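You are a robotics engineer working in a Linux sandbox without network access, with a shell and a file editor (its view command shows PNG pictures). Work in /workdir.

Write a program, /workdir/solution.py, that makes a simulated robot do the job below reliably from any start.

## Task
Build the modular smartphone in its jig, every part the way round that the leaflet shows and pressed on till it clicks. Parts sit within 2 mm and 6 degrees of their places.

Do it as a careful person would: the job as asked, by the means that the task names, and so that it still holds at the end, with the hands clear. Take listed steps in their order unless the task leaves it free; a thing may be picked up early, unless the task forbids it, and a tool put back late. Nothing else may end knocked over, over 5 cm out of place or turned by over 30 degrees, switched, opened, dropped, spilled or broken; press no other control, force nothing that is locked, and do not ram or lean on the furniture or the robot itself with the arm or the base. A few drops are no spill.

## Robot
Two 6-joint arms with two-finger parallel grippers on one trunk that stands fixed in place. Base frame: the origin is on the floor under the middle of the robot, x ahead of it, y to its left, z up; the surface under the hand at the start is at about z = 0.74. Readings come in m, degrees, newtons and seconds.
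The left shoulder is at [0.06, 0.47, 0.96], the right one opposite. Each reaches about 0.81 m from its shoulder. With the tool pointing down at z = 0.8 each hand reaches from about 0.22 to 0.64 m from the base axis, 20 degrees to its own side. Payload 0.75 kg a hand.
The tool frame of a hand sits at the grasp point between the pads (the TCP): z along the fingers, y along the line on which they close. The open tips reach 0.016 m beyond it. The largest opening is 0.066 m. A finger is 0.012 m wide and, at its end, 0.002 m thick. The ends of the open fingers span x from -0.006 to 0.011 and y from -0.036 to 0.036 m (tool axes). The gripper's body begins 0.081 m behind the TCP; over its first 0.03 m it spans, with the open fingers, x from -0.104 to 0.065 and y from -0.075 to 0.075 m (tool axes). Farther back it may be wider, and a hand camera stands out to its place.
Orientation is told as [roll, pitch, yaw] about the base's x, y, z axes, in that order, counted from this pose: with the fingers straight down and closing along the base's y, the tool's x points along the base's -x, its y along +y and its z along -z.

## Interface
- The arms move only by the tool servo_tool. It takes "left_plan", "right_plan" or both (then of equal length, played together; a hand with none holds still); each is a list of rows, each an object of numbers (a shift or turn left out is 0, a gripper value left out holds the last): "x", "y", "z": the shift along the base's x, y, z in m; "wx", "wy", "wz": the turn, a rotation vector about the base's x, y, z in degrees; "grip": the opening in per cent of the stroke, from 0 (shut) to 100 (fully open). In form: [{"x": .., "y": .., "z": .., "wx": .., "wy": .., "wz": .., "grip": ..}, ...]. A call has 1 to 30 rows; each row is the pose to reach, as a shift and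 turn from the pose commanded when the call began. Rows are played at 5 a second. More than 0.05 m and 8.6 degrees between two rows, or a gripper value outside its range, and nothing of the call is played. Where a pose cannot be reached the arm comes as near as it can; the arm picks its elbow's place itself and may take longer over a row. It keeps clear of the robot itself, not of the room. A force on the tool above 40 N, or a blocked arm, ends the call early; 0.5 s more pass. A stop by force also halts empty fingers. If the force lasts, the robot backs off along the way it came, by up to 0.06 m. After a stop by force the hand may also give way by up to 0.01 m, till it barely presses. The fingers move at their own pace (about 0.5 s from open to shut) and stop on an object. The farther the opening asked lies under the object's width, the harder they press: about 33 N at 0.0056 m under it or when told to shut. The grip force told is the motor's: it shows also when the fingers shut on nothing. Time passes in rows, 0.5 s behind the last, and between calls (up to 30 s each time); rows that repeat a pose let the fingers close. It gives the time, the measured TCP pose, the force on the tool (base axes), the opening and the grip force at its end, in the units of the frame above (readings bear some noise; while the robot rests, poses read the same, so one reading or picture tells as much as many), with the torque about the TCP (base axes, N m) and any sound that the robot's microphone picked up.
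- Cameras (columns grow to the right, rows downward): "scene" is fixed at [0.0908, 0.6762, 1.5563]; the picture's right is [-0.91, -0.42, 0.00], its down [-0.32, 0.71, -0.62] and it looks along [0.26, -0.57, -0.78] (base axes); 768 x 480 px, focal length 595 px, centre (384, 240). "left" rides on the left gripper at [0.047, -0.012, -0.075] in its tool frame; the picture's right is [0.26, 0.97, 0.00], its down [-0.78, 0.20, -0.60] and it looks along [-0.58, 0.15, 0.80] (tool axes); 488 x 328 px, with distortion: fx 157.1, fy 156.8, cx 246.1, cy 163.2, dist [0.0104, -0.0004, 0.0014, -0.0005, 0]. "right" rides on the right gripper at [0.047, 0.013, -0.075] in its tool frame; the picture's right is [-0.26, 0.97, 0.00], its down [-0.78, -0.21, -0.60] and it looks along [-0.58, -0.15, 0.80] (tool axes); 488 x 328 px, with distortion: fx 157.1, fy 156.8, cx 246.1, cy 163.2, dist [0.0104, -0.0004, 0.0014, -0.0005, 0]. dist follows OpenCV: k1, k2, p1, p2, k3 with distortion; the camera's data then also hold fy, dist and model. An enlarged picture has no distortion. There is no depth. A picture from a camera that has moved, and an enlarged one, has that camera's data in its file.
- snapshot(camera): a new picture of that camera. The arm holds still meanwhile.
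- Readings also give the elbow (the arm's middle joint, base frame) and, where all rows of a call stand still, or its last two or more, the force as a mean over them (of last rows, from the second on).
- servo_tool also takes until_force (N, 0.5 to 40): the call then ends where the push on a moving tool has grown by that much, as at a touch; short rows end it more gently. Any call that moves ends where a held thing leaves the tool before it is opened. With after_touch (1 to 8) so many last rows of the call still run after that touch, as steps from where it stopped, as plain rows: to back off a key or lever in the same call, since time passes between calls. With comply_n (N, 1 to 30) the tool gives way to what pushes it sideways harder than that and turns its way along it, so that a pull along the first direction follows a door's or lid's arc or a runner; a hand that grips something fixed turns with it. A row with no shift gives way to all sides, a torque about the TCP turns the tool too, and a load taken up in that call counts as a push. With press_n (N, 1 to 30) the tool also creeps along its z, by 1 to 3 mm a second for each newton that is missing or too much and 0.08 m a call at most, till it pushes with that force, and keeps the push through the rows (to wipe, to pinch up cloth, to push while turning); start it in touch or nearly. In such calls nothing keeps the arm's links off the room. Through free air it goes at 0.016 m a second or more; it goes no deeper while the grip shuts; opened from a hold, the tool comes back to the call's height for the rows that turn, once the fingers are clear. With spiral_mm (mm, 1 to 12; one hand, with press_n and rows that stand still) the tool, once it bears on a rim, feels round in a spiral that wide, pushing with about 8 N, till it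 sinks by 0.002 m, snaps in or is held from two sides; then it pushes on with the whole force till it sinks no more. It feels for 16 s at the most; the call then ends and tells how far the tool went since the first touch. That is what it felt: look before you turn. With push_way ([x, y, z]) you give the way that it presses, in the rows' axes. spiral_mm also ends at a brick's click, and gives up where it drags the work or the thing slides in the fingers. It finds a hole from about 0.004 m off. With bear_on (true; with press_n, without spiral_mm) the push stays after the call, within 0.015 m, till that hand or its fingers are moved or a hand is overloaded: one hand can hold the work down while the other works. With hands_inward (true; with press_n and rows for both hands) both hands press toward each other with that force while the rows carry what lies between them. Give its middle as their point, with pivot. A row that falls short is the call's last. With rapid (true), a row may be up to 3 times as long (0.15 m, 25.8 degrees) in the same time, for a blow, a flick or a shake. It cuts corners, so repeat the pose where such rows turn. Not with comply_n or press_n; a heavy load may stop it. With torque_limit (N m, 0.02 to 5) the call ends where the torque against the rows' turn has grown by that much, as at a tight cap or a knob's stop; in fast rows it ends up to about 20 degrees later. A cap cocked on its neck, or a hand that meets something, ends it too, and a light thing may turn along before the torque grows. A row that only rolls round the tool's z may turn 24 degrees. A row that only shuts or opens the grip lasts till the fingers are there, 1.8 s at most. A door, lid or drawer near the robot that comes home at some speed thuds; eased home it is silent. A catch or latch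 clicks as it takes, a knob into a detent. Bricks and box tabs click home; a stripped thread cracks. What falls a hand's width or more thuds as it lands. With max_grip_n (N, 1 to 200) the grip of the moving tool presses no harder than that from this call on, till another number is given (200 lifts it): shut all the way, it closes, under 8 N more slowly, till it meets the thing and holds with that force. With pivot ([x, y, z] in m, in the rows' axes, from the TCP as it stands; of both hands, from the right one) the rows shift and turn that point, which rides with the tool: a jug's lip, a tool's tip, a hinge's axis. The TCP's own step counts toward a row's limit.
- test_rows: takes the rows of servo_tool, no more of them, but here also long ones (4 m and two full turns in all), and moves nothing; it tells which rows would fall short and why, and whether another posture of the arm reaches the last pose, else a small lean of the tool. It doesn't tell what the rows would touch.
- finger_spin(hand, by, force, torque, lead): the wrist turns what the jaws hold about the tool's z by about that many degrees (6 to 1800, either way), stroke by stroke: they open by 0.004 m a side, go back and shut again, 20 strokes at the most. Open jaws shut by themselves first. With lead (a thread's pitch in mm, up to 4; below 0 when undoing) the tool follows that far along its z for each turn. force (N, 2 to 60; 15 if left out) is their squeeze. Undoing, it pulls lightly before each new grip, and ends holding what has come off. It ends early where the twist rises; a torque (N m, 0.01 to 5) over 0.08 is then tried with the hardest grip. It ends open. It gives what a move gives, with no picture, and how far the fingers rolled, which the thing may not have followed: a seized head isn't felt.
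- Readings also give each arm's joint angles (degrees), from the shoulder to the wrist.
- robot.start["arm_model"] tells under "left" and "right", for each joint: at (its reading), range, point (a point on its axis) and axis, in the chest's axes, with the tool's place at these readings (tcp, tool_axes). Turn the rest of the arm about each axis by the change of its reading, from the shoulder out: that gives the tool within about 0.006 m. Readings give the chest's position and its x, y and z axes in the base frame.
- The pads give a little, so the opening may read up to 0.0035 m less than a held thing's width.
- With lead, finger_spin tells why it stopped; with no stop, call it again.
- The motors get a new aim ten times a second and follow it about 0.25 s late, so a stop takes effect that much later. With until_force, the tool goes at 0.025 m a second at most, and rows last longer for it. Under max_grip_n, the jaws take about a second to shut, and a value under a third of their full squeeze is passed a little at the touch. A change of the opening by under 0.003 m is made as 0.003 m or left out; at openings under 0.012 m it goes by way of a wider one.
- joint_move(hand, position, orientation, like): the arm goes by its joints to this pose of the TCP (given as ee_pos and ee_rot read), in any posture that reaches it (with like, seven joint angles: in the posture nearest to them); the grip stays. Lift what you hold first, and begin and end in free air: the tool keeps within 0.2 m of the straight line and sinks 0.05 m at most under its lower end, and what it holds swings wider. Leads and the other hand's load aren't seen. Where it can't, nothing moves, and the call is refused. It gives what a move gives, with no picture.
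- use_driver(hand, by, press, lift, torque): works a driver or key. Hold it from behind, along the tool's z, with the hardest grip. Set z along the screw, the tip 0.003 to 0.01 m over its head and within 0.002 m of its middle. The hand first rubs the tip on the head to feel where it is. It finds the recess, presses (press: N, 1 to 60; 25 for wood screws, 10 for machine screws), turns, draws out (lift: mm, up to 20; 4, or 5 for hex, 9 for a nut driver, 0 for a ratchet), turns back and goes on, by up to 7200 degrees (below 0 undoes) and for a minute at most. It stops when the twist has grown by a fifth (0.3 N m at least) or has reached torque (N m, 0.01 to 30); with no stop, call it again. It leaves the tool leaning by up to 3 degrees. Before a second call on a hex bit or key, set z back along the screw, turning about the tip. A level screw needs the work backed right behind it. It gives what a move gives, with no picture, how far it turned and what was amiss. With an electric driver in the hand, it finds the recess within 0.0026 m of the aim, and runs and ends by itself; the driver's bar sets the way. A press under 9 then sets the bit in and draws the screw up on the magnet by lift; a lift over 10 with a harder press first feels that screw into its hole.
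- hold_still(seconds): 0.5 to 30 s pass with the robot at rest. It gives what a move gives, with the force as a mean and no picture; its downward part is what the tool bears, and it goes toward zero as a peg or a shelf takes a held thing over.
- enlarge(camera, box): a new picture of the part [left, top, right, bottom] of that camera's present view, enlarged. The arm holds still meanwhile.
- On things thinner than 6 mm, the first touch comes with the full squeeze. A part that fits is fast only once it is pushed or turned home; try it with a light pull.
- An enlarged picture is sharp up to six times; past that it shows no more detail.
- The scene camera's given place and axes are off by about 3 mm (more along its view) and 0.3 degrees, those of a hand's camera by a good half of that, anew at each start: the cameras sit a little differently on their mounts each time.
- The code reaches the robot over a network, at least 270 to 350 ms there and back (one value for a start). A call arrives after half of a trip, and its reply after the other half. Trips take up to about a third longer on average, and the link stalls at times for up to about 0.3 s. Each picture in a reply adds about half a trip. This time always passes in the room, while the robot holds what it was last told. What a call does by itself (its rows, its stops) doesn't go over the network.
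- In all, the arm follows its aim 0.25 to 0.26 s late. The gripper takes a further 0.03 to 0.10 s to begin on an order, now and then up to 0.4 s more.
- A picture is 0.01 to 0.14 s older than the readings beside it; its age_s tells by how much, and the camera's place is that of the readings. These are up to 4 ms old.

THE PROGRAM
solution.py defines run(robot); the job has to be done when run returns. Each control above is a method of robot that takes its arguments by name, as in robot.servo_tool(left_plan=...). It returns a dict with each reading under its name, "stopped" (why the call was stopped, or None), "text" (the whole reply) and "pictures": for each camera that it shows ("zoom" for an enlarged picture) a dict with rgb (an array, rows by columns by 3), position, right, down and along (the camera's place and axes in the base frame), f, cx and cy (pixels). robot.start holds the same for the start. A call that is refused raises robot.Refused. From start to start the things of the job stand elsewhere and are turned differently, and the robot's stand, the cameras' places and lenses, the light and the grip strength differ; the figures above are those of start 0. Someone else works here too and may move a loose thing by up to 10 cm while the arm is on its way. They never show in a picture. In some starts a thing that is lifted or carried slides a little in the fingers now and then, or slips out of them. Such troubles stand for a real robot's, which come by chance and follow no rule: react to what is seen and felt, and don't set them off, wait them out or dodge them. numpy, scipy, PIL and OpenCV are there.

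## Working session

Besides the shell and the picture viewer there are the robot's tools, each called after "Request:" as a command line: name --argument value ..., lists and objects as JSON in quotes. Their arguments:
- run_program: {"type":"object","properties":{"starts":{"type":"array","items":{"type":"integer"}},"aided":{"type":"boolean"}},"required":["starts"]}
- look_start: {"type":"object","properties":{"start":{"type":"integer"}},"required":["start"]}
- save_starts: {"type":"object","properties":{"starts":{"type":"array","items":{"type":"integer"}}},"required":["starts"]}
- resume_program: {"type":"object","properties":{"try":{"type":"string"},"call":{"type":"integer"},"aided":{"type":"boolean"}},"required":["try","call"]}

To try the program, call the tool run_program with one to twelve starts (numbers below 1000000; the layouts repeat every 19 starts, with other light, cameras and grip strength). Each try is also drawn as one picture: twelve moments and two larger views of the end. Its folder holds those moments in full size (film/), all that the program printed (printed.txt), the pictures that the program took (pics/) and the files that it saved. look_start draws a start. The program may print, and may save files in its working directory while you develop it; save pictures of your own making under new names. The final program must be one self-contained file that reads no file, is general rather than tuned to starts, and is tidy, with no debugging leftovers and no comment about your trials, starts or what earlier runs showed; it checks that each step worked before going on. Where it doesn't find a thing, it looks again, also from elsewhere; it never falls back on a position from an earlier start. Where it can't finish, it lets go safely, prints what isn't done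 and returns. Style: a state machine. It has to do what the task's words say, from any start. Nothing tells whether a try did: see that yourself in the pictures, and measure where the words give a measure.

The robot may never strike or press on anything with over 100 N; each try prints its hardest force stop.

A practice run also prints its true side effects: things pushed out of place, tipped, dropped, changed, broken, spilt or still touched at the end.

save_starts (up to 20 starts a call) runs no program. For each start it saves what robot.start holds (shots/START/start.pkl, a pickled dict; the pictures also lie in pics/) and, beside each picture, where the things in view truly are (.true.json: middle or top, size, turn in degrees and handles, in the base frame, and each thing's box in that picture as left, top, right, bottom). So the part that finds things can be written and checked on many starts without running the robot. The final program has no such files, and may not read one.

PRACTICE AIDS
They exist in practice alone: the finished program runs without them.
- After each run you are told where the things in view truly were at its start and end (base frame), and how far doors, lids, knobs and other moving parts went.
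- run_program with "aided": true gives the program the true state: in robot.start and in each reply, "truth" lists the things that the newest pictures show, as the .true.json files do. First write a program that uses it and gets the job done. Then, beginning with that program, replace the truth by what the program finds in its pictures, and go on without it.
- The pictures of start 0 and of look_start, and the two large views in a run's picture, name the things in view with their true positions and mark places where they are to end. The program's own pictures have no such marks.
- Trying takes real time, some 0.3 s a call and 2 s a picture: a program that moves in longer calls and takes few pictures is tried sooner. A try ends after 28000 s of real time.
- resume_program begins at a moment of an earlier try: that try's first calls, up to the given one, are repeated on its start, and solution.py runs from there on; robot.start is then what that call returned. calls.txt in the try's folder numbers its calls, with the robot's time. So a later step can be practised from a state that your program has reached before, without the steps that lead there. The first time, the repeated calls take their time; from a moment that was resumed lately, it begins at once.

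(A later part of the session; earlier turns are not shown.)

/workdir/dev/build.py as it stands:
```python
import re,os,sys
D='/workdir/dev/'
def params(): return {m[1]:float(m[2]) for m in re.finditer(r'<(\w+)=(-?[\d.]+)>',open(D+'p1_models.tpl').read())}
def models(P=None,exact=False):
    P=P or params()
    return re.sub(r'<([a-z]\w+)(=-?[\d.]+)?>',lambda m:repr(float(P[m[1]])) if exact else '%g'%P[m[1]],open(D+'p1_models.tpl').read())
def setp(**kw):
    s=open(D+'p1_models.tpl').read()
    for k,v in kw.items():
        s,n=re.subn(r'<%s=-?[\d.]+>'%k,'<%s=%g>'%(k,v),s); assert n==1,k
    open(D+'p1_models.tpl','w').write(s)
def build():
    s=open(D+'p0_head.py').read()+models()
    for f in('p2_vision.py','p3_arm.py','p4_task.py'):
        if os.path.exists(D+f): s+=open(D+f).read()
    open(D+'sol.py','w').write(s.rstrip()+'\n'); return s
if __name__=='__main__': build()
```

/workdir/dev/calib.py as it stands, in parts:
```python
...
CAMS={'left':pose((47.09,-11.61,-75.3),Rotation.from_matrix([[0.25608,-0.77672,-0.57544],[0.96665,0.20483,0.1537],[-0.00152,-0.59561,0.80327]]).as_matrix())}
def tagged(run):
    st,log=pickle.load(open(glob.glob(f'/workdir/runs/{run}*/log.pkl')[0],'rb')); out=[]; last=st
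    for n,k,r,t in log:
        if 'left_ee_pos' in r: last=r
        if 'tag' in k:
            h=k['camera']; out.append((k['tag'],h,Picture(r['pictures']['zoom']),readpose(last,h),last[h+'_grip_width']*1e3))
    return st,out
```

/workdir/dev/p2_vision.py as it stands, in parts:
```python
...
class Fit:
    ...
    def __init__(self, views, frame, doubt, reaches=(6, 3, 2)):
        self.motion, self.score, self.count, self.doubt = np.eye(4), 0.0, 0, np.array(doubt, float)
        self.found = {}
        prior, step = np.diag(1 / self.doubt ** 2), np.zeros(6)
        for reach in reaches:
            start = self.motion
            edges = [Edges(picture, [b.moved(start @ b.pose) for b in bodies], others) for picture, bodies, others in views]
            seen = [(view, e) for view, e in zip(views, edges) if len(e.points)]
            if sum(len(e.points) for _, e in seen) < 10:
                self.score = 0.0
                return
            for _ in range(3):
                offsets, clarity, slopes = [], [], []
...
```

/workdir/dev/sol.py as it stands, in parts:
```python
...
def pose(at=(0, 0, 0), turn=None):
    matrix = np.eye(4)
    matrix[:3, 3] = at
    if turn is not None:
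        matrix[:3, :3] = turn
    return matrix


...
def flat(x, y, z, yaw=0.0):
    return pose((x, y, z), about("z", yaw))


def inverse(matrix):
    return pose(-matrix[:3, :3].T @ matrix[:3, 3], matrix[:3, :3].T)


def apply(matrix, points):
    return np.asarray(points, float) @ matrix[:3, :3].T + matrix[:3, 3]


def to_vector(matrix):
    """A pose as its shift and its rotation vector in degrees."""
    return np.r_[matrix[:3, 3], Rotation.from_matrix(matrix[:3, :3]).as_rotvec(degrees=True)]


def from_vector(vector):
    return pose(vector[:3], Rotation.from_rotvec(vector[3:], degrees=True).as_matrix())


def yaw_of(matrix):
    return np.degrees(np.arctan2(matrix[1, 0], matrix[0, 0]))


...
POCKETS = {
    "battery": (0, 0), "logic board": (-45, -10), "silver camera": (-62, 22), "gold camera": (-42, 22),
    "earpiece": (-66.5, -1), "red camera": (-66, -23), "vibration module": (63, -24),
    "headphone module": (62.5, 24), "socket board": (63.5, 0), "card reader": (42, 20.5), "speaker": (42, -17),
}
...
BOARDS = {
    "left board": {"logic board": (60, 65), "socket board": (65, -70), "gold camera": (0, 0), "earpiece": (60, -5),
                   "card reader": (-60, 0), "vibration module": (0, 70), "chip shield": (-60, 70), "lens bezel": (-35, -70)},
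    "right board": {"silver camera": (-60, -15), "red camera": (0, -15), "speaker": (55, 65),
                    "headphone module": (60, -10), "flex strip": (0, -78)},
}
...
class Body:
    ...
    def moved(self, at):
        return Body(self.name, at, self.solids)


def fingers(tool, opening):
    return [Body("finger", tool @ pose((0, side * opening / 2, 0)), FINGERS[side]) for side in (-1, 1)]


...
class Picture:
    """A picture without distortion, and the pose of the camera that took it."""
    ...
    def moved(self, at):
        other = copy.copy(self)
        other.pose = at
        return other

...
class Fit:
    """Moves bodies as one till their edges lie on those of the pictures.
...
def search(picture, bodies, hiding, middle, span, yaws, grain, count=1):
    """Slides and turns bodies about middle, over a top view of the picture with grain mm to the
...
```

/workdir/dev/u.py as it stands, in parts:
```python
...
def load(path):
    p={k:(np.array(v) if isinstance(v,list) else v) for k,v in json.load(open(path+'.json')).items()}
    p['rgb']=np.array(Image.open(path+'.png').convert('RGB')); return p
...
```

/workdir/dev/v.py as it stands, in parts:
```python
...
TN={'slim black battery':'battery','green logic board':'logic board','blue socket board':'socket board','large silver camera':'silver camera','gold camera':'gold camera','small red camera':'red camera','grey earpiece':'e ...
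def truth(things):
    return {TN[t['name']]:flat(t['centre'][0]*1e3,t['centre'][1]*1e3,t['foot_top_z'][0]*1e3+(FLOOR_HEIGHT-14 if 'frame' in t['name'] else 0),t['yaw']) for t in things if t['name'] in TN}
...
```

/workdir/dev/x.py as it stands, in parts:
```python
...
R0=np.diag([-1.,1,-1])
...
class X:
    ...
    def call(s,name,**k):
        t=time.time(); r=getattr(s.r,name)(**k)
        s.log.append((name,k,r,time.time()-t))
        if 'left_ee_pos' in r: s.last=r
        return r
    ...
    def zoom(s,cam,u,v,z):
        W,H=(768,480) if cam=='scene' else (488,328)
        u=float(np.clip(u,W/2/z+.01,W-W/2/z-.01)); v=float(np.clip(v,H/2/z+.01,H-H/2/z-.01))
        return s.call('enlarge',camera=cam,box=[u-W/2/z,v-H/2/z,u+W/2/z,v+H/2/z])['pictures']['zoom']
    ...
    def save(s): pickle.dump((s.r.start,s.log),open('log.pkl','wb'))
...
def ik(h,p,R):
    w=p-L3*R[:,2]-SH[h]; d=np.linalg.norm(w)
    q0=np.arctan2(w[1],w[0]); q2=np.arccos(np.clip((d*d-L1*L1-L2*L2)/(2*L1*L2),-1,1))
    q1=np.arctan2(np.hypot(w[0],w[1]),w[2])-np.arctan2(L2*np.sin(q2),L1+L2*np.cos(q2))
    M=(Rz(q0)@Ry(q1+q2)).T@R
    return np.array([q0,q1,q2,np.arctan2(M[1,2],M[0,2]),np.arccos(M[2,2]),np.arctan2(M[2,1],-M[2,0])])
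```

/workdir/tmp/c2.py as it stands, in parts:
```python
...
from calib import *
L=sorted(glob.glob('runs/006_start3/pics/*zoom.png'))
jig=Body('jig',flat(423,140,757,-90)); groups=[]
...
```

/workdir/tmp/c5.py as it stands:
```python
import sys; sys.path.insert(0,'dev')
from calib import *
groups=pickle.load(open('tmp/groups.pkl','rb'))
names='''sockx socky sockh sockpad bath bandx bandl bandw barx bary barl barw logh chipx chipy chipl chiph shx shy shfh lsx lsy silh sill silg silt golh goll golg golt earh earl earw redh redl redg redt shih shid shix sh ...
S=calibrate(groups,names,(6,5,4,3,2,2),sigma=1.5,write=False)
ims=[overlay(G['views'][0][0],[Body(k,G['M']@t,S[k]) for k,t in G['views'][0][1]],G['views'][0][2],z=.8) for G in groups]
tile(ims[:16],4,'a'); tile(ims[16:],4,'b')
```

View /workdir/tmp/a.png

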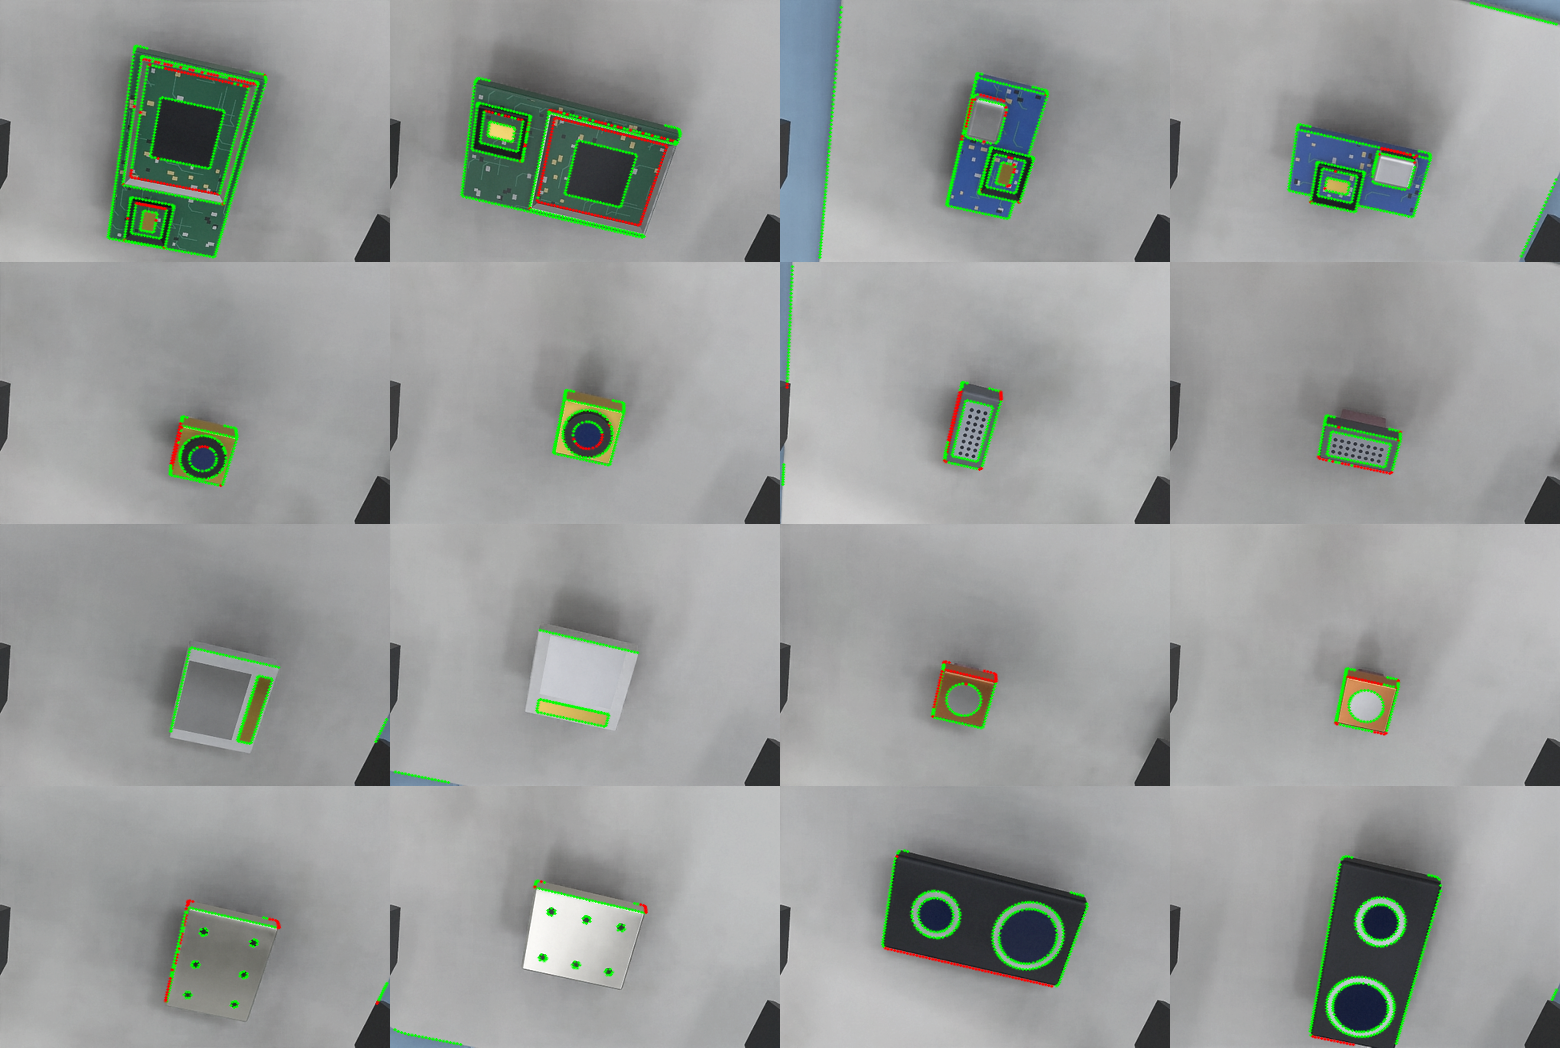

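```bash
cd /workdir; sed -i 's/write=False/write=True/' tmp/c5.py; python tmp/c5.py >/dev/null; python - <<'E'
import sys; sys.path.insert(0,'dev')
import build
build.setp(sockx=6,socky=7,sockh=1.5,sockpad=.2,chipx=0,chipy=-7,chipl=12,chiph=.2,shx=0,shy=-7,shfh=1.6,lsx=4,lsy=13.8,ssx=-3.5,ssy=3.8,logh=3,soch=3,plul=6,pluw=7,plux=50.5,cplx=2,cpll=12.6,cplw=15,knox=6,knod=34,pinkx=-45,pinky=65,pinkl=50,pinkw=54,boardr=8,shix=5,shiy=7,shid=1.5,stil=22,flexw=7.1)
E
head -30 runs/006_start3/printed.txt | cut -c1-220; head -20 runs/006_start3/calls.txt | cut -c1-200
```

```text
 4.4 [0.4199, 0.1382, 0.9092] [0.1, 0.4, 0.1] F [-5.0, 4.1, -0.6] g 0.066 0.1 None
 5.8 [0.4238, 0.1408, 0.8078] [-0.8, -0.5, 0.1] F [0.5, -1.0, 1.2] g 0.066 0.0 None
hold 7.7 [0.4238, 0.1411, 0.8072] [-0.8, -0.6, 0.1] F [0.3, -0.9, 1.5] g 0.066 0.3 None
hold 9.6 [0.4236, 0.1414, 0.8068] [-0.7, -0.5, 0.1] F [0.6, -0.5, 1.5] g 0.066 0.0 None
hold 11.5 [0.4235, 0.1417, 0.8065] [-0.7, -0.5, 0.1] F [0.8, -0.4, 1.2] g 0.066 0.1 None
hold 13.4 [0.4234, 0.142, 0.8061] [-0.7, -0.4, 0.1] F [-0.4, -0.9, 0.7] g 0.066 0.1 None
hold 15.3 [0.4233, 0.1422, 0.8059] [-0.6, -0.4, 0.1] F [-0.2, 0.7, 1.0] g 0.066 0.1 None
hold 17.2 [0.4232, 0.1425, 0.8056] [-0.6, -0.4, 0.1] F [-0.1, -0.7, 0.6] g 0.066 0.0 None
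01 19.2 [0.423, 0.1429, 0.8054] [-0.5, -0.3, 0.1] F [-2.4, 0.6, 0.1] g 0.066 0.0 None
01 21.2 [0.4228, 0.1433, 0.805] [-0.4, -0.2, 0.1] F [-3.3, 2.9, 0.0] g 0.066 0.1 None
01 23.2 [0.4231, 0.1433, 0.805] [-0.4, -0.2, 0.1] F [-2.7, 1.6, 0.7] g 0.066 0.1 None
01 25.2 [0.4231, 0.1439, 0.805] [-0.3, -0.1, 0.0] F [-3.0, 2.3, 0.8] g 0.066 0.0 None
01 27.3 [0.424, 0.1439, 0.8039] [-0.3, 0.0, 0.0] F [-4.2, 3.5, 0.8] g 0.066 0.0 None
01 29.3 [0.4256, 0.144, 0.8035] [-0.3, 0.0, 0.0] F [-3.4, 3.5, 1.3] g 0.066 0.1 None
01 31.3 [0.4258, 0.1441, 0.8037] [-0.2, 0.0, 0.0] F [-4.1, 3.7, -0.1] g 0.066 0.0 None
01 33.3 [0.4279, 0.1434, 0.8041] [-0.2, 0.0, 0.0] F [-4.1, 2.9, 0.1] g 0.066 0.1 None
0-1 35.3 [0.4285, 0.1432, 0.8043] [-0.3, -0.1, 0.0] F [-1.2, 1.6, 1.9] g 0.066 0.1 None
0-1 37.3 [0.4287, 0.1432, 0.8041] [-0.4, -0.1, 0.0] F [0.7, -0.9, 0.8] g 0.066 0.0 None
0-1 39.5 [0.4285, 0.1433, 0.8039] [-0.3, -0.1, 0.0] F [1.7, -1.4, -0.3] g 0.066 0.1 None
0-1 41.5 [0.4277, 0.1437, 0.8026] [-0.3, -0.1, 0.0] F [2.2, -1.2, 0.2] g 0.066 0.0 None
0-1 43.5 [0.4268, 0.1446, 0.8014] [-0.3, 0.0, 0.0] F [2.8, -2.5, -0.3] g 0.066 0.0 None
0-1 45.6 [0.4261, 0.1452, 0.8004] [-0.2, 0.1, 0.0] F [4.1, -2.8, 0.1] g 0.066 0.1 None
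0-1 47.6 [0.4258, 0.1453, 0.8003] [-0.2, 0.1, 0.0] F [3.6, -1.5, -0.3] g 0.066 0.1 None
0-1 49.6 [0.4249, 0.1459, 0.7994] [-0.1, 0.2, 0.0] F [4.4, -3.0, -1.0] g 0.066 0.0 None
11 51.6 [0.4239, 0.1468, 0.7984] [0.0, 0.3, 0.0] F [3.4, -2.5, -1.8] g 0.066 0.1 None
11 53.6 [0.4234, 0.147, 0.7977] [0.0, 0.3, 0.0] F [4.0, -3.2, -1.8] g 0.066 0.1 None
11 55.6 [0.4232, 0.1472, 0.7975] [0.0, 0.3, 0.0] F [4.3, -3.3, -0.9] g 0.066 0.2 None
11 57.6 [0.4216, 0.1485, 0.7961] [0.1, 0.4, 0.0] F [3.6, -2.8, -1.3] g 0.066 0.0 None
11 59.6 [0.4203, 0.1496, 0.7953] [0.2, 0.5, 0.0] F [4.5, -4.5, -1.9] g 0.066 0.1 None
11 61.6 [0.4202, 0.1498, 0.7954] [0.2, 0.5, 0.0] F [4.3, -3.3, -2.1] g 0.066 0.0 None
1 2.5 s servo_tool
2 4.4 s servo_tool
3 5.8 s servo_tool
4 6.2 s enlarge
5 7.7 s hold_still
6 8.1 s enlarge
7 9.6 s hold_still
8 10.0 s enlarge
9 11.5 s hold_still
10 11.9 s enlarge
11 13.4 s hold_still
12 13.8 s enlarge
13 15.3 s hold_still
14 15.7 s enlarge
15 17.2 s hold_still
16 17.5 s enlarge
17 19.2 s servo_tool
18 19.6 s enlarge
19 21.2 s servo_tool
20 21.5 s enlarge
```

```bash
cd /workdir; cat > tmp/c6.py <<'E'
import sys,re; sys.path.insert(0,'dev')
from calib import *
L=sorted(glob.glob('runs/006_start3/pics/*zoom.png'))[:79]
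R=[l for l in open('runs/006_start3/printed.txt')][1:80]
jig=Body('jig',flat(423,140,757,-90)); M=None
for f,l in zip(L,R):
    p=Picture(load(f[:-4])); tool=p.pose@inverse(CAMS['left']); F=fingers(tool,62)
    if M is None:
        (s,m),=search(p,[jig],F,jig.pose[:3,3],20,np.arange(-9,10,3),1.0); M=m
    fit=Fit([(p,[jig.moved(M@jig.pose)],F)],M@jig.pose,[10,10,10,5,5,5],(10,5,3,2)); M=fit.motion@M
    true=inverse(M)@tool; tip=pose((0,0,16))
    print(l.split()[0],l[l.index('F'):l.index('g')].ljust(24),'%.2f'%fit.score,(tool@tip)[:3,3],(true@tip)[:3,3]-(tool@tip)[:3,3],to_vector(inverse(M))[3:])
E
python tmp/c6.py
```

```text
5.8 F [0.5, -1.0, 1.2]       0.86 [424.11 140.55 791.73] [-0.09 -4.96 -0.79] [ 0.56 -3.62 -1.21]
hold F [0.3, -0.9, 1.5]       0.87 [423.93 140.93 791.3 ] [-0.09 -4.97 -0.82] [ 0.57 -3.62 -1.21]
hold F [0.6, -0.5, 1.5]       0.86 [423.64 141.45 790.86] [ 0.06 -5.14 -0.8 ] [ 0.54 -3.64 -1.21]
hold F [0.8, -0.4, 1.2]       0.86 [423.57 141.72 790.43] [ 0.   -5.1  -0.75] [ 0.54 -3.63 -1.21]
hold F [-0.4, -0.9, 0.7]      0.87 [423.42 141.97 790.02] [ 0.04 -5.06 -0.68] [ 0.54 -3.62 -1.22]
hold F [-0.2, 0.7, 1.0]       0.87 [423.38 142.22 789.69] [ 0.01 -5.06 -0.67] [ 0.54 -3.61 -1.22]
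hold F [-0.1, -0.7, 0.6]      0.87 [423.22 142.47 789.47] [ 0.09 -5.08 -0.74] [ 0.54 -3.61 -1.22]
01 F [-2.4, 0.6, 0.1]       0.87 [423.23 142.47 789.34] [-0.11 -4.71 -0.82] [ 0.56 -3.6  -1.23]
01 F [-3.3, 2.9, 0.0]       0.88 [422.98 142.87 788.97] [-0.03 -4.7  -0.84] [ 0.55 -3.6  -1.24]
01 F [-2.7, 1.6, 0.7]       0.87 [423.29 142.86 788.98] [-0.08 -4.7  -0.86] [ 0.55 -3.6  -1.24]
01 F [-3.0, 2.3, 0.8]       0.88 [423.11 143.79 788.9 ] [ 0.2  -4.98 -0.9 ] [ 0.54 -3.61 -1.21]
01 F [-4.2, 3.5, 0.8]       0.87 [423.86 143.8  788.08] [ 0.24 -4.96 -0.9 ] [ 0.53 -3.61 -1.24]
01 F [-3.4, 3.5, 1.3]       0.85 [425.83 143.99 787.47] [-0.1  -4.89 -0.84] [ 0.56 -3.6  -1.22]
01 F [-4.1, 3.7, -0.1]      0.85 [426.09 143.93 787.65] [-0.13 -4.8  -0.83] [ 0.57 -3.6  -1.22]
01 F [-4.1, 2.9, 0.1]       0.87 [427.97 143.42 788.04] [ 0.1  -4.98 -0.65] [ 0.57 -3.62 -1.22]
0-1 F [-1.2, 1.6, 1.9]       0.87 [428.52 143.08 788.1 ] [ 0.09 -4.97 -0.7 ] [ 0.57 -3.62 -1.22]
0-1 F [0.7, -0.9, 0.8]       0.87 [428.57 143.27 788.03] [ 0.15 -5.19 -0.78] [ 0.55 -3.62 -1.2 ]
0-1 F [1.7, -1.4, -0.3]      0.87 [428.44 143.4  787.81] [ 0.12 -5.17 -0.74] [ 0.55 -3.62 -1.21]
0-1 F [2.2, -1.2, 0.2]       0.87 [427.8  143.92 786.59] [ 0.01 -5.07 -0.89] [ 0.56 -3.61 -1.23]
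0-1 F [2.8, -2.5, -0.3]      0.86 [426.99 144.54 785.25] [-0.02 -5.03 -0.56] [ 0.56 -3.6  -1.25]
0-1 F [4.1, -2.8, 0.1]       0.85 [426.06 145.1  784.3 ] [ 0.04 -4.93 -0.65] [ 0.56 -3.6  -1.24]
0-1 F [3.6, -1.5, -0.3]      0.85 [425.83 145.22 784.28] [ 0.01 -4.94 -0.73] [ 0.56 -3.6  -1.24]
0-1 F [4.4, -3.0, -1.0]      0.86 [424.71 145.96 783.44] [ 0.18 -4.99 -0.83] [ 0.58 -3.58 -1.25]
11 F [3.4, -2.5, -1.8]      0.87 [423.64 146.82 782.47] [ 0.18 -5.07 -0.86] [ 0.57 -3.57 -1.26]
11 F [4.0, -3.2, -1.8]      0.87 [423.09 146.96 781.75] [ 0.16 -4.81 -0.68] [ 0.56 -3.56 -1.26]
11 F [4.3, -3.3, -0.9]      0.89 [422.92 147.13 781.56] [ 0.06 -4.84 -0.74] [ 0.55 -3.55 -1.26]
11 F [3.6, -2.8, -1.3]      0.91 [421.67 148.3  780.11] [-0.14 -4.83 -0.78] [ 0.52 -3.48 -1.29]
11 F [4.5, -4.5, -1.9]      0.91 [420.31 149.76 779.2 ] [-0.63 -5.06 -0.97] [ 0.54 -3.52 -1.31]
11 F [4.3, -3.3, -2.1]      0.92 [420.21 149.97 779.4 ] [-1.97 -5.36 -1.63] [ 0.54 -3.46 -1.31]
11 F [4.3, -3.8, -0.9]      0.53 [420.12 150.26 779.6 ] [-3.57 -6.12 -3.43] [ 0.51 -3.35 -1.27]
11 F [3.8, -5.0, -2.3]      0.25 [419.64 150.61 779.06] [-12.72  -6.65  -2.65] [ 0.64 -2.16 -2.03]
1-1 F [3.4, -2.2, -2.6]      0.08 [419.59 150.97 779.34] [-35.9   -9.65 -12.57] [-0.08 -4.71 -1.2 ]
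1-1 F [0.9, 0.0, -1.5]       0.07 [419.22 151.44 779.78] [-103.68  -29.24  -41.64] [ 1.7  -8.37 -8.92]
1-1 F [-0.3, -0.3, -0.8]     0.00 [419.49 151.28 780.2 ] [-254.65  -57.7  -101.41] [ 1.7  -8.35 -8.92]
1-1 F [0.2, -0.7, -1.1]      0.00 [419.63 151.1  780.71] [-465.22 -108.99 -212.58] [ 1.7  -8.35 -8.92]
1-1 F [-1.4, 0.7, -2.1]      0.00 [419.74 150.98 781.12] [-527.85 -147.13 -366.66] [ 1.7  -8.35 -8.92]
1-1 F [-2.2, 2.4, 0.2]       0.00 [419.92 150.7  781.81] [-469.67 -150.65 -596.42] [ 1.7  -8.35 -8.92]
1-1 F [-1.8, 1.9, -0.8]      0.00 [421.25 149.32 784.  ] [-426.14 -149.31 -765.78] [ 1.7  -8.35 -8.92]
1-1 F [-2.2, 3.0, -1.3]      0.00 [422.38 148.41 785.49] [-427.32 -148.4  -767.07] [ 1.7  -8.35 -8.92]
21 F [-3.1, 3.6, -1.0]      0.00 [422.71 147.98 786.  ] [-427.67 -147.97 -767.51] [ 1.7  -8.35 -8.92]
21 F [-1.2, 1.7, -0.8]      0.00 [422.67 147.71 785.89] [-427.63 -147.71 -767.41] [ 1.7  -8.35 -8.92]
21 F [-1.1, 1.3, 0.2]       0.00 [422.56 147.53 786.18] [-427.53 -147.53 -767.66] [ 1.7  -8.35 -8.92]
21 F [-0.8, 0.4, -0.8]      0.00 [422.52 147.55 786.62] [-427.5  -147.55 -768.03] [ 1.7  -8.35 -8.92]
21 F [-0.3, -0.2, -0.8]     0.00 [422.22 147.64 786.99] [-427.22 -147.63 -768.34] [ 1.7  -8.35 -8.92]
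21 F [-2.1, 0.9, -0.6]      0.00 [421.82 147.71 787.24] [-426.83 -147.71 -768.55] [ 1.7  -8.35 -8.92]
21 F [2.0, -0.3, -1.3]      0.00 [421.84 147.58 787.55] [-426.87 -147.58 -768.81] [ 1.7  -8.35 -8.92]
21 F [1.1, -0.3, -1.5]      0.00 [421.6  147.63 788.3 ] [-426.66 -147.62 -769.44] [ 1.7  -8.35 -8.92]
2-1 F [1.8, -1.4, -1.3]      0.00 [421.66 147.37 788.62] [-426.73 -147.37 -769.72] [ 1.7  -8.35 -8.92]
2-1 F [0.9, -0.7, -1.0]      0.00 [422.12 146.8  788.42] [-427.18 -146.8  -769.55] [ 1.7  -8.35 -8.92]
2-1 F [1.8, -1.6, -0.5]      0.00 [422.75 146.16 788.86] [-427.83 -146.15 -769.94] [ 1.7  -8.35 -8.92]
2-1 F [2.0, -1.1, -0.3]      0.00 [422.96 145.64 788.64] [-428.02 -145.63 -769.75] [ 1.7  -8.35 -8.92]
2-1 F [1.8, -1.3, -0.2]      0.00 [422.84 145.65 788.53] [-427.91 -145.65 -769.66] [ 1.7  -8.35 -8.92]
2-1 F [-0.4, 0.1, -0.8]      0.00 [422.76 145.63 788.54] [-427.83 -145.63 -769.66] [ 1.7  -8.35 -8.92]
2-1 F [0.0, 0.6, -0.5]       0.00 [422.99 145.21 788.49] [-428.05 -145.21 -769.63] [ 1.7  -8.35 -8.92]
2-1 F [-2.2, 1.3, 0.7]       0.00 [423.62 144.64 788.59] [-428.68 -144.63 -769.72] [ 1.7  -8.35 -8.92]
w01 F [-3.5, 3.2, 0.9]       0.00 [423.74 146.41 788.  ] [-428.78 -146.41 -769.23] [ 1.7  -8.35 -8.92]
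w01 F [-3.5, 4.0, 0.7]       0.00 [421.35 146.92 787.74] [-426.39 -146.92 -768.96] [ 1.7  -8.35 -8.92]
w01 F [-3.7, 3.5, 0.8]       0.00 [421.73 147.9  787.41] [-426.76 -147.89 -768.69] [ 1.7  -8.35 -8.92]
w01 F [-3.5, 4.0, 1.2]       0.00 [422.56 147.46 786.97] [-427.56 -147.45 -768.33] [ 1.7  -8.35 -8.92]
w0-1 F [0.2, -0.5, 0.7]       0.00 [422.54 144.63 787.15] [-427.55 -144.62 -768.48] [ 1.7  -8.35 -8.92]
w0-1 F [3.0, -3.9, 0.2]       0.00 [421.5  142.14 785.24] [-426.44 -142.14 -766.84] [ 1.7  -8.35 -8.92]
w0-1 F [4.3, -2.7, -1.4]      0.00 [420.55 143.15 781.15] [-425.33 -143.14 -763.34] [ 1.7  -8.35 -8.92]
w0-1 F [3.5, -3.7, -3.0]      0.00 [419.68 142.69 779.21] [-424.38 -142.68 -761.68] [ 1.7  -8.35 -8.92]
w11 F [-1.0, 0.3, -1.1]      0.00 [417.61 145.03 779.42] [-422.33 -145.03 -761.83] [ 1.7  -8.35 -8.92]
w11 F [-2.3, 2.0, -0.2]      0.00 [417.84 145.51 782.56] [-422.68 -145.51 -764.49] [ 1.7  -8.35 -8.92]
w11 F [-4.5, 2.4, 0.1]       0.00 [417.71 144.78 785.69] [-422.68 -144.78 -767.16] [ 1.7  -8.35 -8.92]
w11 F [-5.0, 2.4, 1.0]       0.00 [417.84 143.3  786.69] [-422.85 -143.29 -768.01] [ 1.7  -8.35 -8.92]
w1-1 F [1.1, 0.7, 0.3]        0.00 [421.33 142.92 786.35] [-426.31 -142.91 -767.78] [ 1.7  -8.35 -8.92]
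w1-1 F [2.9, -1.7, 1.3]       0.00 [424.26 143.65 785.12] [-429.18 -143.64 -766.79] [ 1.7  -8.35 -8.92]
w1-1 F [3.8, -2.9, -1.4]      0.00 [423.04 146.55 778.78] [-427.71 -146.54 -761.37] [ 1.7  -8.35 -8.92]
w1-1 F [5.1, -4.3, -2.5]      0.00 [422.79 146.86 778.77] [-427.46 -146.86 -761.37] [ 1.7  -8.35 -8.92]
w21 F [4.8, -3.3, -1.8]      0.00 [422.84 146.66 779.7 ] [-427.55 -146.65 -762.16] [ 1.7  -8.35 -8.92]
w21 F [3.0, -2.7, -1.4]      0.00 [423.05 146.77 779.88] [-427.76 -146.77 -762.31] [ 1.7  -8.35 -8.92]
w21 F [4.9, -4.1, -1.4]      0.00 [423.07 146.56 779.46] [-427.77 -146.56 -761.96] [ 1.7  -8.35 -8.92]
w21 F [1.1, 0.1, -1.2]       0.00 [420.9  147.37 779.6 ] [-425.61 -147.37 -762.04] [ 1.7  -8.35 -8.92]
w2-1 F [1.3, -1.0, -2.0]      0.00 [421.49 147.31 779.89] [-426.21 -147.31 -762.29] [ 1.7  -8.35 -8.92]
w2-1 F [1.7, -1.7, -2.0]      0.00 [421.38 147.2  780.26] [-426.11 -147.19 -762.61] [ 1.7  -8.35 -8.92]
w2-1 F [1.2, -0.9, -1.4]      0.00 [421.13 147.14 780.57] [-425.88 -147.14 -762.86] [ 1.7  -8.35 -8.92]
w2-1 F [0.8, -2.2, -1.6]      0.00 [421.54 147.   780.68] [-426.3  -147.   -762.96] [ 1.7  -8.35 -8.92]
```

```bash
cd /workdir; python - <<'E'
import re
s=open('dev/p2_vision.py').read()
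s=s.replace("        prior, step = np.diag(1 / self.doubt ** 2), np.zeros(6)\n","        frame, prior, step = from_vector(to_vector(frame)), np.diag(1 / self.doubt ** 2), np.zeros(6)\n")
open('dev/p2_vision.py','w').write(s)
E
python tmp/c6.py | awk 'NR>26 && NR%4==0' | cut -c1-130
cat > tmp/lay.py <<'E'
import sys; sys.path.insert(0,'dev')
from v import *
def layout(s):
    T={}
    st=pickle.load(open(f'shots/{s}/start.pkl','rb'))
    for f in glob.glob(f'shots/{s}/pics/*.true.json')+glob.glob(f'shots/{s}/*.true.json'):
        d=json.load(open(f)); d=d if isinstance(d,list) else d.get('things',d)
        T.update(truth(d))
    for name in BOARDS:
        A=np.array([[*xy] for p,xy in BOARDS[name].items() if p in T],float); B=np.array([T[p][:2,3] for p in BOARDS[name] if p in T])
        if len(A)<2: print('no board',s,name); continue
        a,b=A-A.mean(0),B-B.mean(0); yaw=np.degrees(np.arctan2(np.sum(a[:,0]*b[:,1]-a[:,1]*b[:,0]),np.sum(a*b)))
        M=flat(0,0,740,yaw); M[:2,3]=B.mean(0)-M[:2,:2]@A.mean(0); T[name]=M
        for p,(x,y) in BOARDS[name].items(): T[p]=M@flat(x,y,12)
    return st,T
if __name__=='__main__':
  for s in range(19):
    st,T=layout(s)
    print(s,*['%s (%d,%d,%d)'%(n[:5],*T[n][:2,3],yaw_of(T[n])) if n in T else n+' ?' for n in('jig','left board','right board','battery','back shell')])
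  print(json.dumps(st['arm_model']['left']))
E
python tmp/lay.py
```

```text
11 F [4.5, -4.5, -1.9]      0.89 [420.31 149.76 779.2 ] [ 0.08 -4.93 -0.65] [ 0.55 -3.52 -1.31]
1-1 F [3.4, -2.2, -2.6]      0.89 [419.59 150.97 779.34] [-0.01 -4.65 -0.62] [ 0.53 -3.47 -1.3 ]
1-1 F [-1.4, 0.7, -2.1]      0.89 [419.74 150.98 781.12] [ 0.17 -4.72 -0.92] [ 0.54 -3.51 -1.32]
21 F [-3.1, 3.6, -1.0]      0.88 [422.71 147.98 786.  ] [ 0.21 -5.09 -0.97] [ 0.57 -3.6  -1.25]
21 F [-0.3, -0.2, -0.8]     0.89 [422.22 147.64 786.99] [-0.02 -4.87 -0.91] [ 0.57 -3.61 -1.25]
2-1 F [1.8, -1.4, -1.3]      0.89 [421.66 147.37 788.62] [-0.04 -4.76 -1.14] [ 0.58 -3.61 -1.23]
2-1 F [1.8, -1.3, -0.2]      0.87 [422.84 145.65 788.53] [ 0.08 -5.02 -0.7 ] [ 0.56 -3.62 -1.24]
w01 F [-3.5, 3.2, 0.9]       0.87 [423.74 146.41 788.  ] [ 0.16 -4.93 -0.65] [ 0.53 -3.6  -1.27]
w0-1 F [0.2, -0.5, 0.7]       0.86 [422.54 144.63 787.15] [ 0.18 -5.23 -0.87] [ 0.43 -3.6  -1.3 ]
w11 F [-1.0, 0.3, -1.1]      0.86 [417.61 145.03 779.42] [ 0.26 -4.9  -0.79] [ 0.52 -3.51 -1.28]
w1-1 F [1.1, 0.7, 0.3]        0.87 [421.33 142.92 786.35] [ 0.11 -4.34 -1.18] [ 0.69 -3.63 -1.12]
w21 F [4.8, -3.3, -1.8]      0.86 [422.84 146.66 779.7 ] [ 0.11 -4.84 -0.86] [ 0.58 -3.53 -1.26]
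w2-1 F [1.3, -1.0, -2.0]      0.86 [421.49 147.31 779.89] [-0.09 -4.96 -0.72] [ 0.53 -3.51 -1.28]
0 jig ? left  (438,416,-80) right (377,-115,-91) batte (421,-32,-166) back  (344,163,-102)
1 jig ? left  (453,516,-71) right (373,11,-88) batte (397,-167,169) back  (322,262,-83)
2 jig ? left  (320,513,-114) right (297,0,-82) batte (403,24,-23) back  (237,221,112)
3 jig (423,140,-89) left  (366,416,-75) right (338,-68,-85) batte (300,-275,-71) back  (300,146,-73)
4 jig ? left  (404,459,-72) right (463,-60,-91) batte (578,306,-172) back  (327,182,-112)
5 jig ? left  (429,440,-93) right (338,41,-93) batte (485,-179,-124) back  (250,267,-92)
6 jig ? left  (345,303,-99) right (400,-206,-94) batte (505,-199,10) back  (321,24,-82)
7 jig ? left  (377,263,-87) right (438,-202,-112) batte (541,-216,72) back  (360,62,-94)
8 jig (523,40,-89) left  (513,283,-85) right (476,-172,-92) batte (577,-361,75) back  (376,34,-111)
9 jig (423,140,-89) left  (399,422,-57) right (370,-74,-101) batte (497,1,34) back  (307,144,-102)
10 jig ? left  (368,487,-93) right (337,8,-90) batte (293,-106,101) back  (270,251,-94)
11 jig (473,190,-89) left  (384,459,-82) right (438,-64,-83) batte (387,-200,-70) back  (322,235,-109)
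12 jig ? left  (373,381,-114) right (369,-85,-76) batte (605,-91,28) back  (287,134,-95)
13 jig (423,40,-89) left  (403,322,-83) right (374,-186,-87) batte (277,-368,92) back  (267,33,-103)
14 jig (473,90,-89) left  (465,314,-101) right (405,-183,-83) batte (500,-155,58) back  (346,61,-99)
15 jig (373,140,-89) left  (314,363,-87) right (353,-106,-83) batte (409,-233,116) back  (235,110,-109)
16 jig (473,240,-89) left  (448,470,-77) right (450,-18,-79) batte (581,-128,-115) back  (311,228,-103)
17 jig (423,90,-89) left  (411,339,-79) right (381,-185,-92) batte (468,-167,68) back  (266,56,106)
18 jig ? left  (314,473,-88) right (332,0,-85) batte (551,-51,-119) back  (224,236,76)
{"at": [15.45, 9.51, 0.0, 85.83, 0.09, 85.94, 15.28], "range": [[-175.0, 175.0], [-104.0, 70.0], [0.0, 0.0], [2.0, 178.0], [-175.0, 175.0], [-105.0, 126.0], [-175.0, 175.0]], "point": [[0.06, 0.47, -0.048], [0.06, 0.47, 0.0], [0.06, 0.47, 0.0], [0.1644, 0.4412, 0.286], [0.3563, 0.3881, 0.2674], [0.4523, 0.3616, 0.2581], [0.45, 0.3621, 0.1534]], "axis": [[0.0, 0.0, -1.0], [0.2664, 0.9639, 0.0], [0.0, 0.0, 0.0], [0.2664, 0.9639, 0.0], [-0.9597, 0.2652, 0.093], [0.2662, 0.9639, -0.0015], [0.022, -0.0045, 0.9997]], "slides": [false, false, false, false, false, false, false], "tcp": [0.448, 0.3625, 0.0584], "tool_axes": [[-0.9998, 0.0019, 0.0212], [0.002, 1.0, 0.0045], [-0.0212, 0.0045, -0.9998]]}
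```

```bash
cd /workdir; cat > tmp/reach.py <<'E'
import sys; sys.path.insert(0,'dev'); sys.path.insert(0,'tmp')
from lay import *
LL={}
for s in range(19):
    st,T=layout(s); p=Picture(st['pictures']['scene'])
    j=Body('jig',flat(450,140,757,-90))
    hits=search(p,[j],[],j.pose[:3,3],200,[0],2.0,3)
    J=hits[0][1]@j.pose
    print(s,['%.2f (%d,%d)'%(h[0],*(h[1]@j.pose)[:2,3]) for h in hits],T['jig'][:2,3] if 'jig' in T else '')
    if 'jig' not in T: T['jig']=flat(round((J[0,3]-23)/50)*50+23,round((J[1,3]-40)/50)*50+40,757,-90)
    LL[s]=T
pickle.dump(LL,open('tmp/layouts.pkl','wb'))
E
time python tmp/reach.py
```

```text
0 ['0.82 (468,140)', '0.24 (468,74)', '0.23 (468,244)'] 
1 ['0.83 (474,232)', '0.33 (474,294)', '0.32 (474,170)'] 
2 ['0.82 (376,240)', '0.26 (376,302)', '0.22 (376,178)'] 
3 ['0.79 (422,144)', '0.22 (422,82)', '0.21 (422,206)'] [423. 140.]
4 ['0.87 (470,190)', '0.27 (470,128)', '0.23 (514,-54)'] 
5 ['0.78 (422,248)', '0.24 (422,184)', '0.23 (422,322)'] 
6 ['0.78 (426,32)', '0.30 (428,92)', '0.23 (428,-28)'] 
7 ['0.78 (470,38)', '0.23 (470,-34)', '0.21 (470,122)'] 
8 ['0.81 (524,40)', '0.28 (524,-26)', '0.26 (524,112)'] [523.  40.]
9 ['0.82 (420,136)', '0.20 (326,120)', '0.19 (420,32)'] [423. 140.]
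10 ['0.79 (424,240)', '0.35 (424,302)', '0.31 (424,178)'] 
11 ['0.48 (470,188)', '0.25 (470,258)', '0.14 (470,120)'] [473. 190.]
12 ['0.84 (420,138)', '0.25 (422,78)', '0.21 (420,242)'] 
13 ['0.74 (418,50)', '0.30 (418,112)', '0.30 (416,-10)'] [423.  40.]
14 ['0.37 (470,90)', '0.18 (470,4)', '0.15 (598,106)'] [473.  90.]
15 ['0.47 (376,128)', '0.26 (376,234)', '0.17 (560,8)'] [373. 140.]
16 ['0.82 (472,232)', '0.28 (472,294)', '0.27 (472,170)'] [473. 240.]
17 ['0.84 (422,94)', '0.28 (422,10)', '0.24 (422,178)'] [423.  90.]
18 ['0.74 (378,236)', '0.29 (378,306)', '0.28 (380,176)'] 
real	0m1.348s
user	0m2.321s
sys	0m0.187s
```

```bash
cd /workdir; cat > tmp/reach2.py <<'E'
import sys; sys.path.insert(0,'dev')
from v import *
LL=pickle.load(open('tmp/layouts.pkl','rb'))
SH={'L':np.array([60,470,960.]),'R':np.array([60,-470,960.])}
PL={**POCKETS,'chip shield':(-45,-17),'flex strip':(9.5,3.8),'back shell':(6,0),'lens bezel':(-52,22)}
def dist(h,P,ax,t):
    d=np.array([np.sin(np.radians(t)),0,np.cos(np.radians(t))]) if ax=='y' else np.array([0,np.sin(np.radians(t)),np.cos(np.radians(t))])
    return np.linalg.norm(apply(P,d*215.7+[0,0,2])-SH[h])
D=float(sys.argv[1])
print('      '+' '.join(n[:9].ljust(9) for n in PL))
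for s,T in LL.items():
    row=[]
    for n,(x,y) in PL.items():
        A=T[n] if n in T else None; B=T['jig']@flat(x,y,0)
        best=[]
        for h in SH:
            for ax in ('y',) if n=='flex strip' else 'xy':
                for t in sorted(range(-60,61),key=abs):
                    if max(dist(h,A,ax,t),dist(h,B,ax,t))<D: best.append((abs(t),h,ax)); break
        def need(P): 
            return min([(abs(t),h) for h in SH for ax in 'xy' for t in range(-60,61) if dist(h,P,ax,t)<D])
        b=min(best) if best else (99,'-','-')
        row.append(('%d%s%s'%b+('' if b[0]<12 else '/%d%s%d%s'%(*need(A),*need(B)))).ljust(9) if b[0] else ('.'+b[1]).ljust(9))
    print('%2d'%s,'%d,%d'%tuple(T['jig'][:2,3]//10),' '.join(row))
E
python tmp/reach2.py 595
```

```text
      battery   logic boa silver ca gold came earpiece  red camer vibration headphone socket bo card read speaker   chip shie flex stri back shel lens beze
 0 47,14 7Lx       .L        4Ly       .L        .L        20Ly/0R0L .L        40Ly/0R0L .L        .L        36Ry/0R0L .L        11Ly      .L        .L       
 1 47,24 99--/0R0L .L        .L        .L        .L        .L        .L        3Ly       .L        .L        15Ly/0R0L .L        .L        .L        .L       
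 2 37,24 .L        .L        .L        .L        .L        .L        .L        .L        .L        .L        2Ly       .L        .L        .L        .L       
 3 42,14 41Ry/0R0L .L        .L        .L        .L        2Ly       .L        19Ly/0R0L .L        .L        23Ry/0R0L .L        .L        .L        .L       
 4 47,19 .L        .L        6Ly       .L        .L        23Ly/0R0L .L        45Ly/0R0L .L        .L        58Ry/0R0L .L        9Ly       .L        .L       
 5 42,24 99--/0R0L .L        .L        .L        .L        .L        .L        .L        .L        .L        .L        .L        .L        .L        .L       
 6 42,4 11Ry      .L        34Ry/0R0L .L        .L        24Ry/0R0L 2Lx       .R        6Ly       5Ly       .R        .L        9Ry       .L        .L       
 7 47,4 99--/0R1L .L        54Lx/0R0L .L        .L        37Ry/0R0L 12Ly/0L0R 12Ry/0R12R 18Ly/0L5R 18Ly/0L17R 7Ry       .L        21Ry/0R5L 3Lx       .L       
 8 52,4 99--/0R14L .L        48Ly/0R5L 10Lx      .L        60Ry/0R0L 26Ly/0L13R 27Rx/0R27R 34Ly/0L19R 35Lx/0L33R 21Ry/0R21R .L        39Ry/0R18L 16Lx/0L16L 7Lx      
 9 42,14 13Lx/13L0L .L        .L        .L        .L        8Ly       .L        26Ly/0R0L .L        .L        23Ry/0R0L .L        .L        .L        .L       
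10 42,24 8Ly       .L        .L        .L        .L        .L        .L        .L        .L        .L        9Ly       .L        .L        .L        .L       
11 47,19 47Ly/0R0L .L        1Lx       .L        .L        17Ly/0R0L .L        36Ly/0R0L .L        .L        57Ly/0R0L .L        8Ly       .L        .L       
12 42,14 99--/19R0L .L        .L        .L        .L        11Ly      .L        27Ry/0R0L .L        .L        23Ry/0R0L .L        7Ly       .L        .L       
13 42,4 11Ry      .L        22Ly/0R0L .L        .L        24Ry/0R0L 2Lx       .R        6Ly       5Ly       .R        .L        9Ry       .L        .L       
14 47,9 99--/0R0L .L        25Ly/0R0L .L        .L        46Ly/0R0L .L        26Ry/0R11L 5Lx       4Lx       21Ry/0R0L .L        36Ly/0R0L .L        .L       
15 37,14 29Ry/0R0L .L        .L        .L        .L        14Ly/0R0L .L        16Ry/0R0L .L        .L        14Ry/0R0L .L        9Ly       .L        .L       
16 47,24 99--/9R0L .L        .L        .L        .L        8Ly       .L        25Ly/0R0L .L        .L        39Ly/8R0L .L        .L        .L        .L       
17 42,9 25Ry/0R0L .L        25Ly/0R0L .L        .L        41Ry/0R0L .L        13Ry/0R0L .L        .L        10Ry      .L        23Ry/0R0L .L        .L       
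18 37,24 37Lx/15R0L .L        .L        .L        .L        .L        .L        .L        .L        .L        9Ly       .L        .L        .L        .L       
```

```bash
cd /workdir
cat > tmp/c7.py <<'E'
import sys; sys.path.insert(0,'dev')
from calib import *
import x as X
from scipy.optimize import least_squares
groups=pickle.load(open('tmp/groups.pkl','rb'))
st,V=tagged('007'); V=[v for v in V if v[0] in TN][::2]
def fk(h,q): p,R=X.fk(h,q); return pose(p*1e3,R)
for arm in('left','right'):
    D=[]
    for G,(tag,h,p,tool,w) in zip(groups,V):
        if h!=arm or 'batt' in tag or 'shell' in tag: continue
        f=Fit([(q,[Body(k,G['M']@t) for k,t in bs],F) for q,bs,F in G['views']],G['M']@G['frame'],G['doubt'],(3,2))
        true=inverse(f.motion@G['M'])@tool
        D.append((X.ik(h,tool[:3,3]/1e3,tool[:3,:3]),true,tool))
    def res(v,show=False):
        r=[to_vector(inverse(fk(arm,q+np.radians(v[:6]))@from_vector(v[6:12]))@from_vector(np.r_[v[12:15],0,0,v[15]])@true) for q,true,_ in D]
        if show: print(np.array(r))
        return np.r_[(np.array(r)/[.2,.2,.2,.05,.05,.05]).ravel(),v[:6]/3,v[6:9]/2,v[9:12]/.3,v[12:15]/S,v[15]/.1]
    for S in(.5,10):
        v=least_squares(res,np.zeros(16)).x; print(arm,v,np.sqrt(np.mean(res(v)**2)))
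    res(v,True)
E
python tmp/c7.py
```

```text
left [-1.44 -0.41  0.86  2.78 -2.76 -1.22  0.1   0.61 -1.08 -0.19 -0.22 -0.01  1.43  2.1  -0.11 -0.38] 1.3631267637115088
left [-0.99 -0.39  0.81  2.78 -2.74 -1.15  0.07  0.62 -0.14 -0.19 -0.22 -0.01  4.86  2.14 -1.05 -0.  ] 1.2025537090603615
[[-0.05  0.24  0.2   0.05  0.04 -0.05]
 [-0.35  0.26 -0.34  0.04  0.19  0.01]
 [ 0.14  0.   -0.04  0.    0.03 -0.01]
 [ 0.05  0.   -0.14  0.07  0.06 -0.01]
 [-0.1  -0.2   0.17  0.01  0.02  0.01]
 [-0.25  0.05  0.18 -0.04 -0.01  0.02]
 [ 0.03  0.18  0.25  0.08 -0.01 -0.  ]
 [ 0.05  0.01  0.46 -0.04 -0.03 -0.05]
 [-0.23 -0.11 -0.07 -0.13  0.05 -0.07]
 [-0.09 -0.12  0.05 -0.05 -0.06  0.01]
 [-0.24 -0.02 -0.05  0.04  0.    0.04]
 [ 0.04  0.1   0.06  0.16 -0.03  0.04]
 [ 0.42  0.13 -0.33 -0.05 -0.14  0.07]
 [ 0.47 -0.01 -0.17  0.05 -0.21  0.13]
 [ 0.04 -0.23 -0.13  0.01  0.07 -0.04]
 [ 0.07 -0.28 -0.09 -0.21  0.03 -0.09]]
right [ 0.49  0.41 -0.59 -3.03  2.33 -4.14  2.67 -0.69 -0.43 -0.03 -0.19 -0.04 -1.18 -1.26  0.09 -0.44] 1.4296421704389448
right [ 0.95  0.2  -0.29 -3.03  2.25 -4.11  2.67 -0.72 -0.86 -0.04 -0.19 -0.04 -5.52 -2.44  0.95 -0.01] 1.2395798950167627
[[ 0.09 -0.02  0.17 -0.03 -0.01 -0.06]
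 [ 0.29  0.15  0.07 -0.06  0.09 -0.02]
 [-0.24  0.    0.08  0.03 -0.01 -0.06]
 [ 0.11 -0.2   0.24 -0.    0.01  0.05]
 [ 0.06 -0.13 -0.38  0.01 -0.15  0.04]
 [-0.03 -0.01 -0.19 -0.18 -0.12 -0.02]
 [ 0.02  0.02 -0.12  0.09  0.09  0.06]
 [-0.14  0.12  0.21 -0.04 -0.08  0.02]
 [ 0.08  0.15 -0.2  -0.08  0.16  0.02]
 [-0.21 -0.08  0.1   0.27  0.03 -0.02]]
```

```bash
cd /workdir; cat > solution.py <<'E'
import sys; sys.path.insert(0,'/workdir/dev')
from x import *
def run(robot):
    x=X(robot)
    try: body(x,robot)
    finally: x.save()
def body(x,robot):
    C={h:[x.pose(h)[0],R0.copy()] for h in('left','right')}
    def send(qs,tag):
        k={}
        for h,seq in qs.items():
            p0,Rr=C[h]; rows=[]
            for q in seq:
                p,R=fk(h,q); rows.append(dict(zip(['x','y','z','wx','wy','wz'],map(float,[*(p-p0),*Rot.from_matrix(R@Rr.T).as_rotvec(degrees=True)]))))
            C[h]=[p,R]; k[h+'_plan']=rows
        r=x.call('servo_tool',**k); x.log[-1][1].update(tag=tag,cmd={h:s[-1] for h,s in qs.items()}); return r
    for site,(pl,pr) in enumerate((([.42,.14,.86],[.3,-.25,.86]),([.33,.45,.86],[.42,-.02,.86]))):
        Q={'left':ik('left',np.array(pl),R0),'right':ik('right',np.array(pr),R0)}
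        r=send({h:[ik(h,*C[h])+(Q[h]-ik(h,*C[h]))*a for a in np.linspace(0,1,20)[1:]] for h in Q},'go')
        for j in range(6):
            for A in (3,):
                amps=[a*(-1)**i for i,a in enumerate(np.linspace(1.6,0,27))]
                r=send({h:[Q[h]+np.radians(a)*np.array([.5,1,1,.5,.6,.7]) for a in amps+[0,0,0]] for h in Q},'dither')
            for a in [.3,.6,.9,1.2,1.5,1.8,1.5,1.2,.9,.6,.3,0,-.3,-.6,-.9,-1.2,-1.5,-1.8]:
                r=send({h:[Q[h]+np.radians(a)*np.eye(6)[j]]*3 for h in Q},(site,j,a))
    print(r['text'])
E
```

```text
(no output)
```

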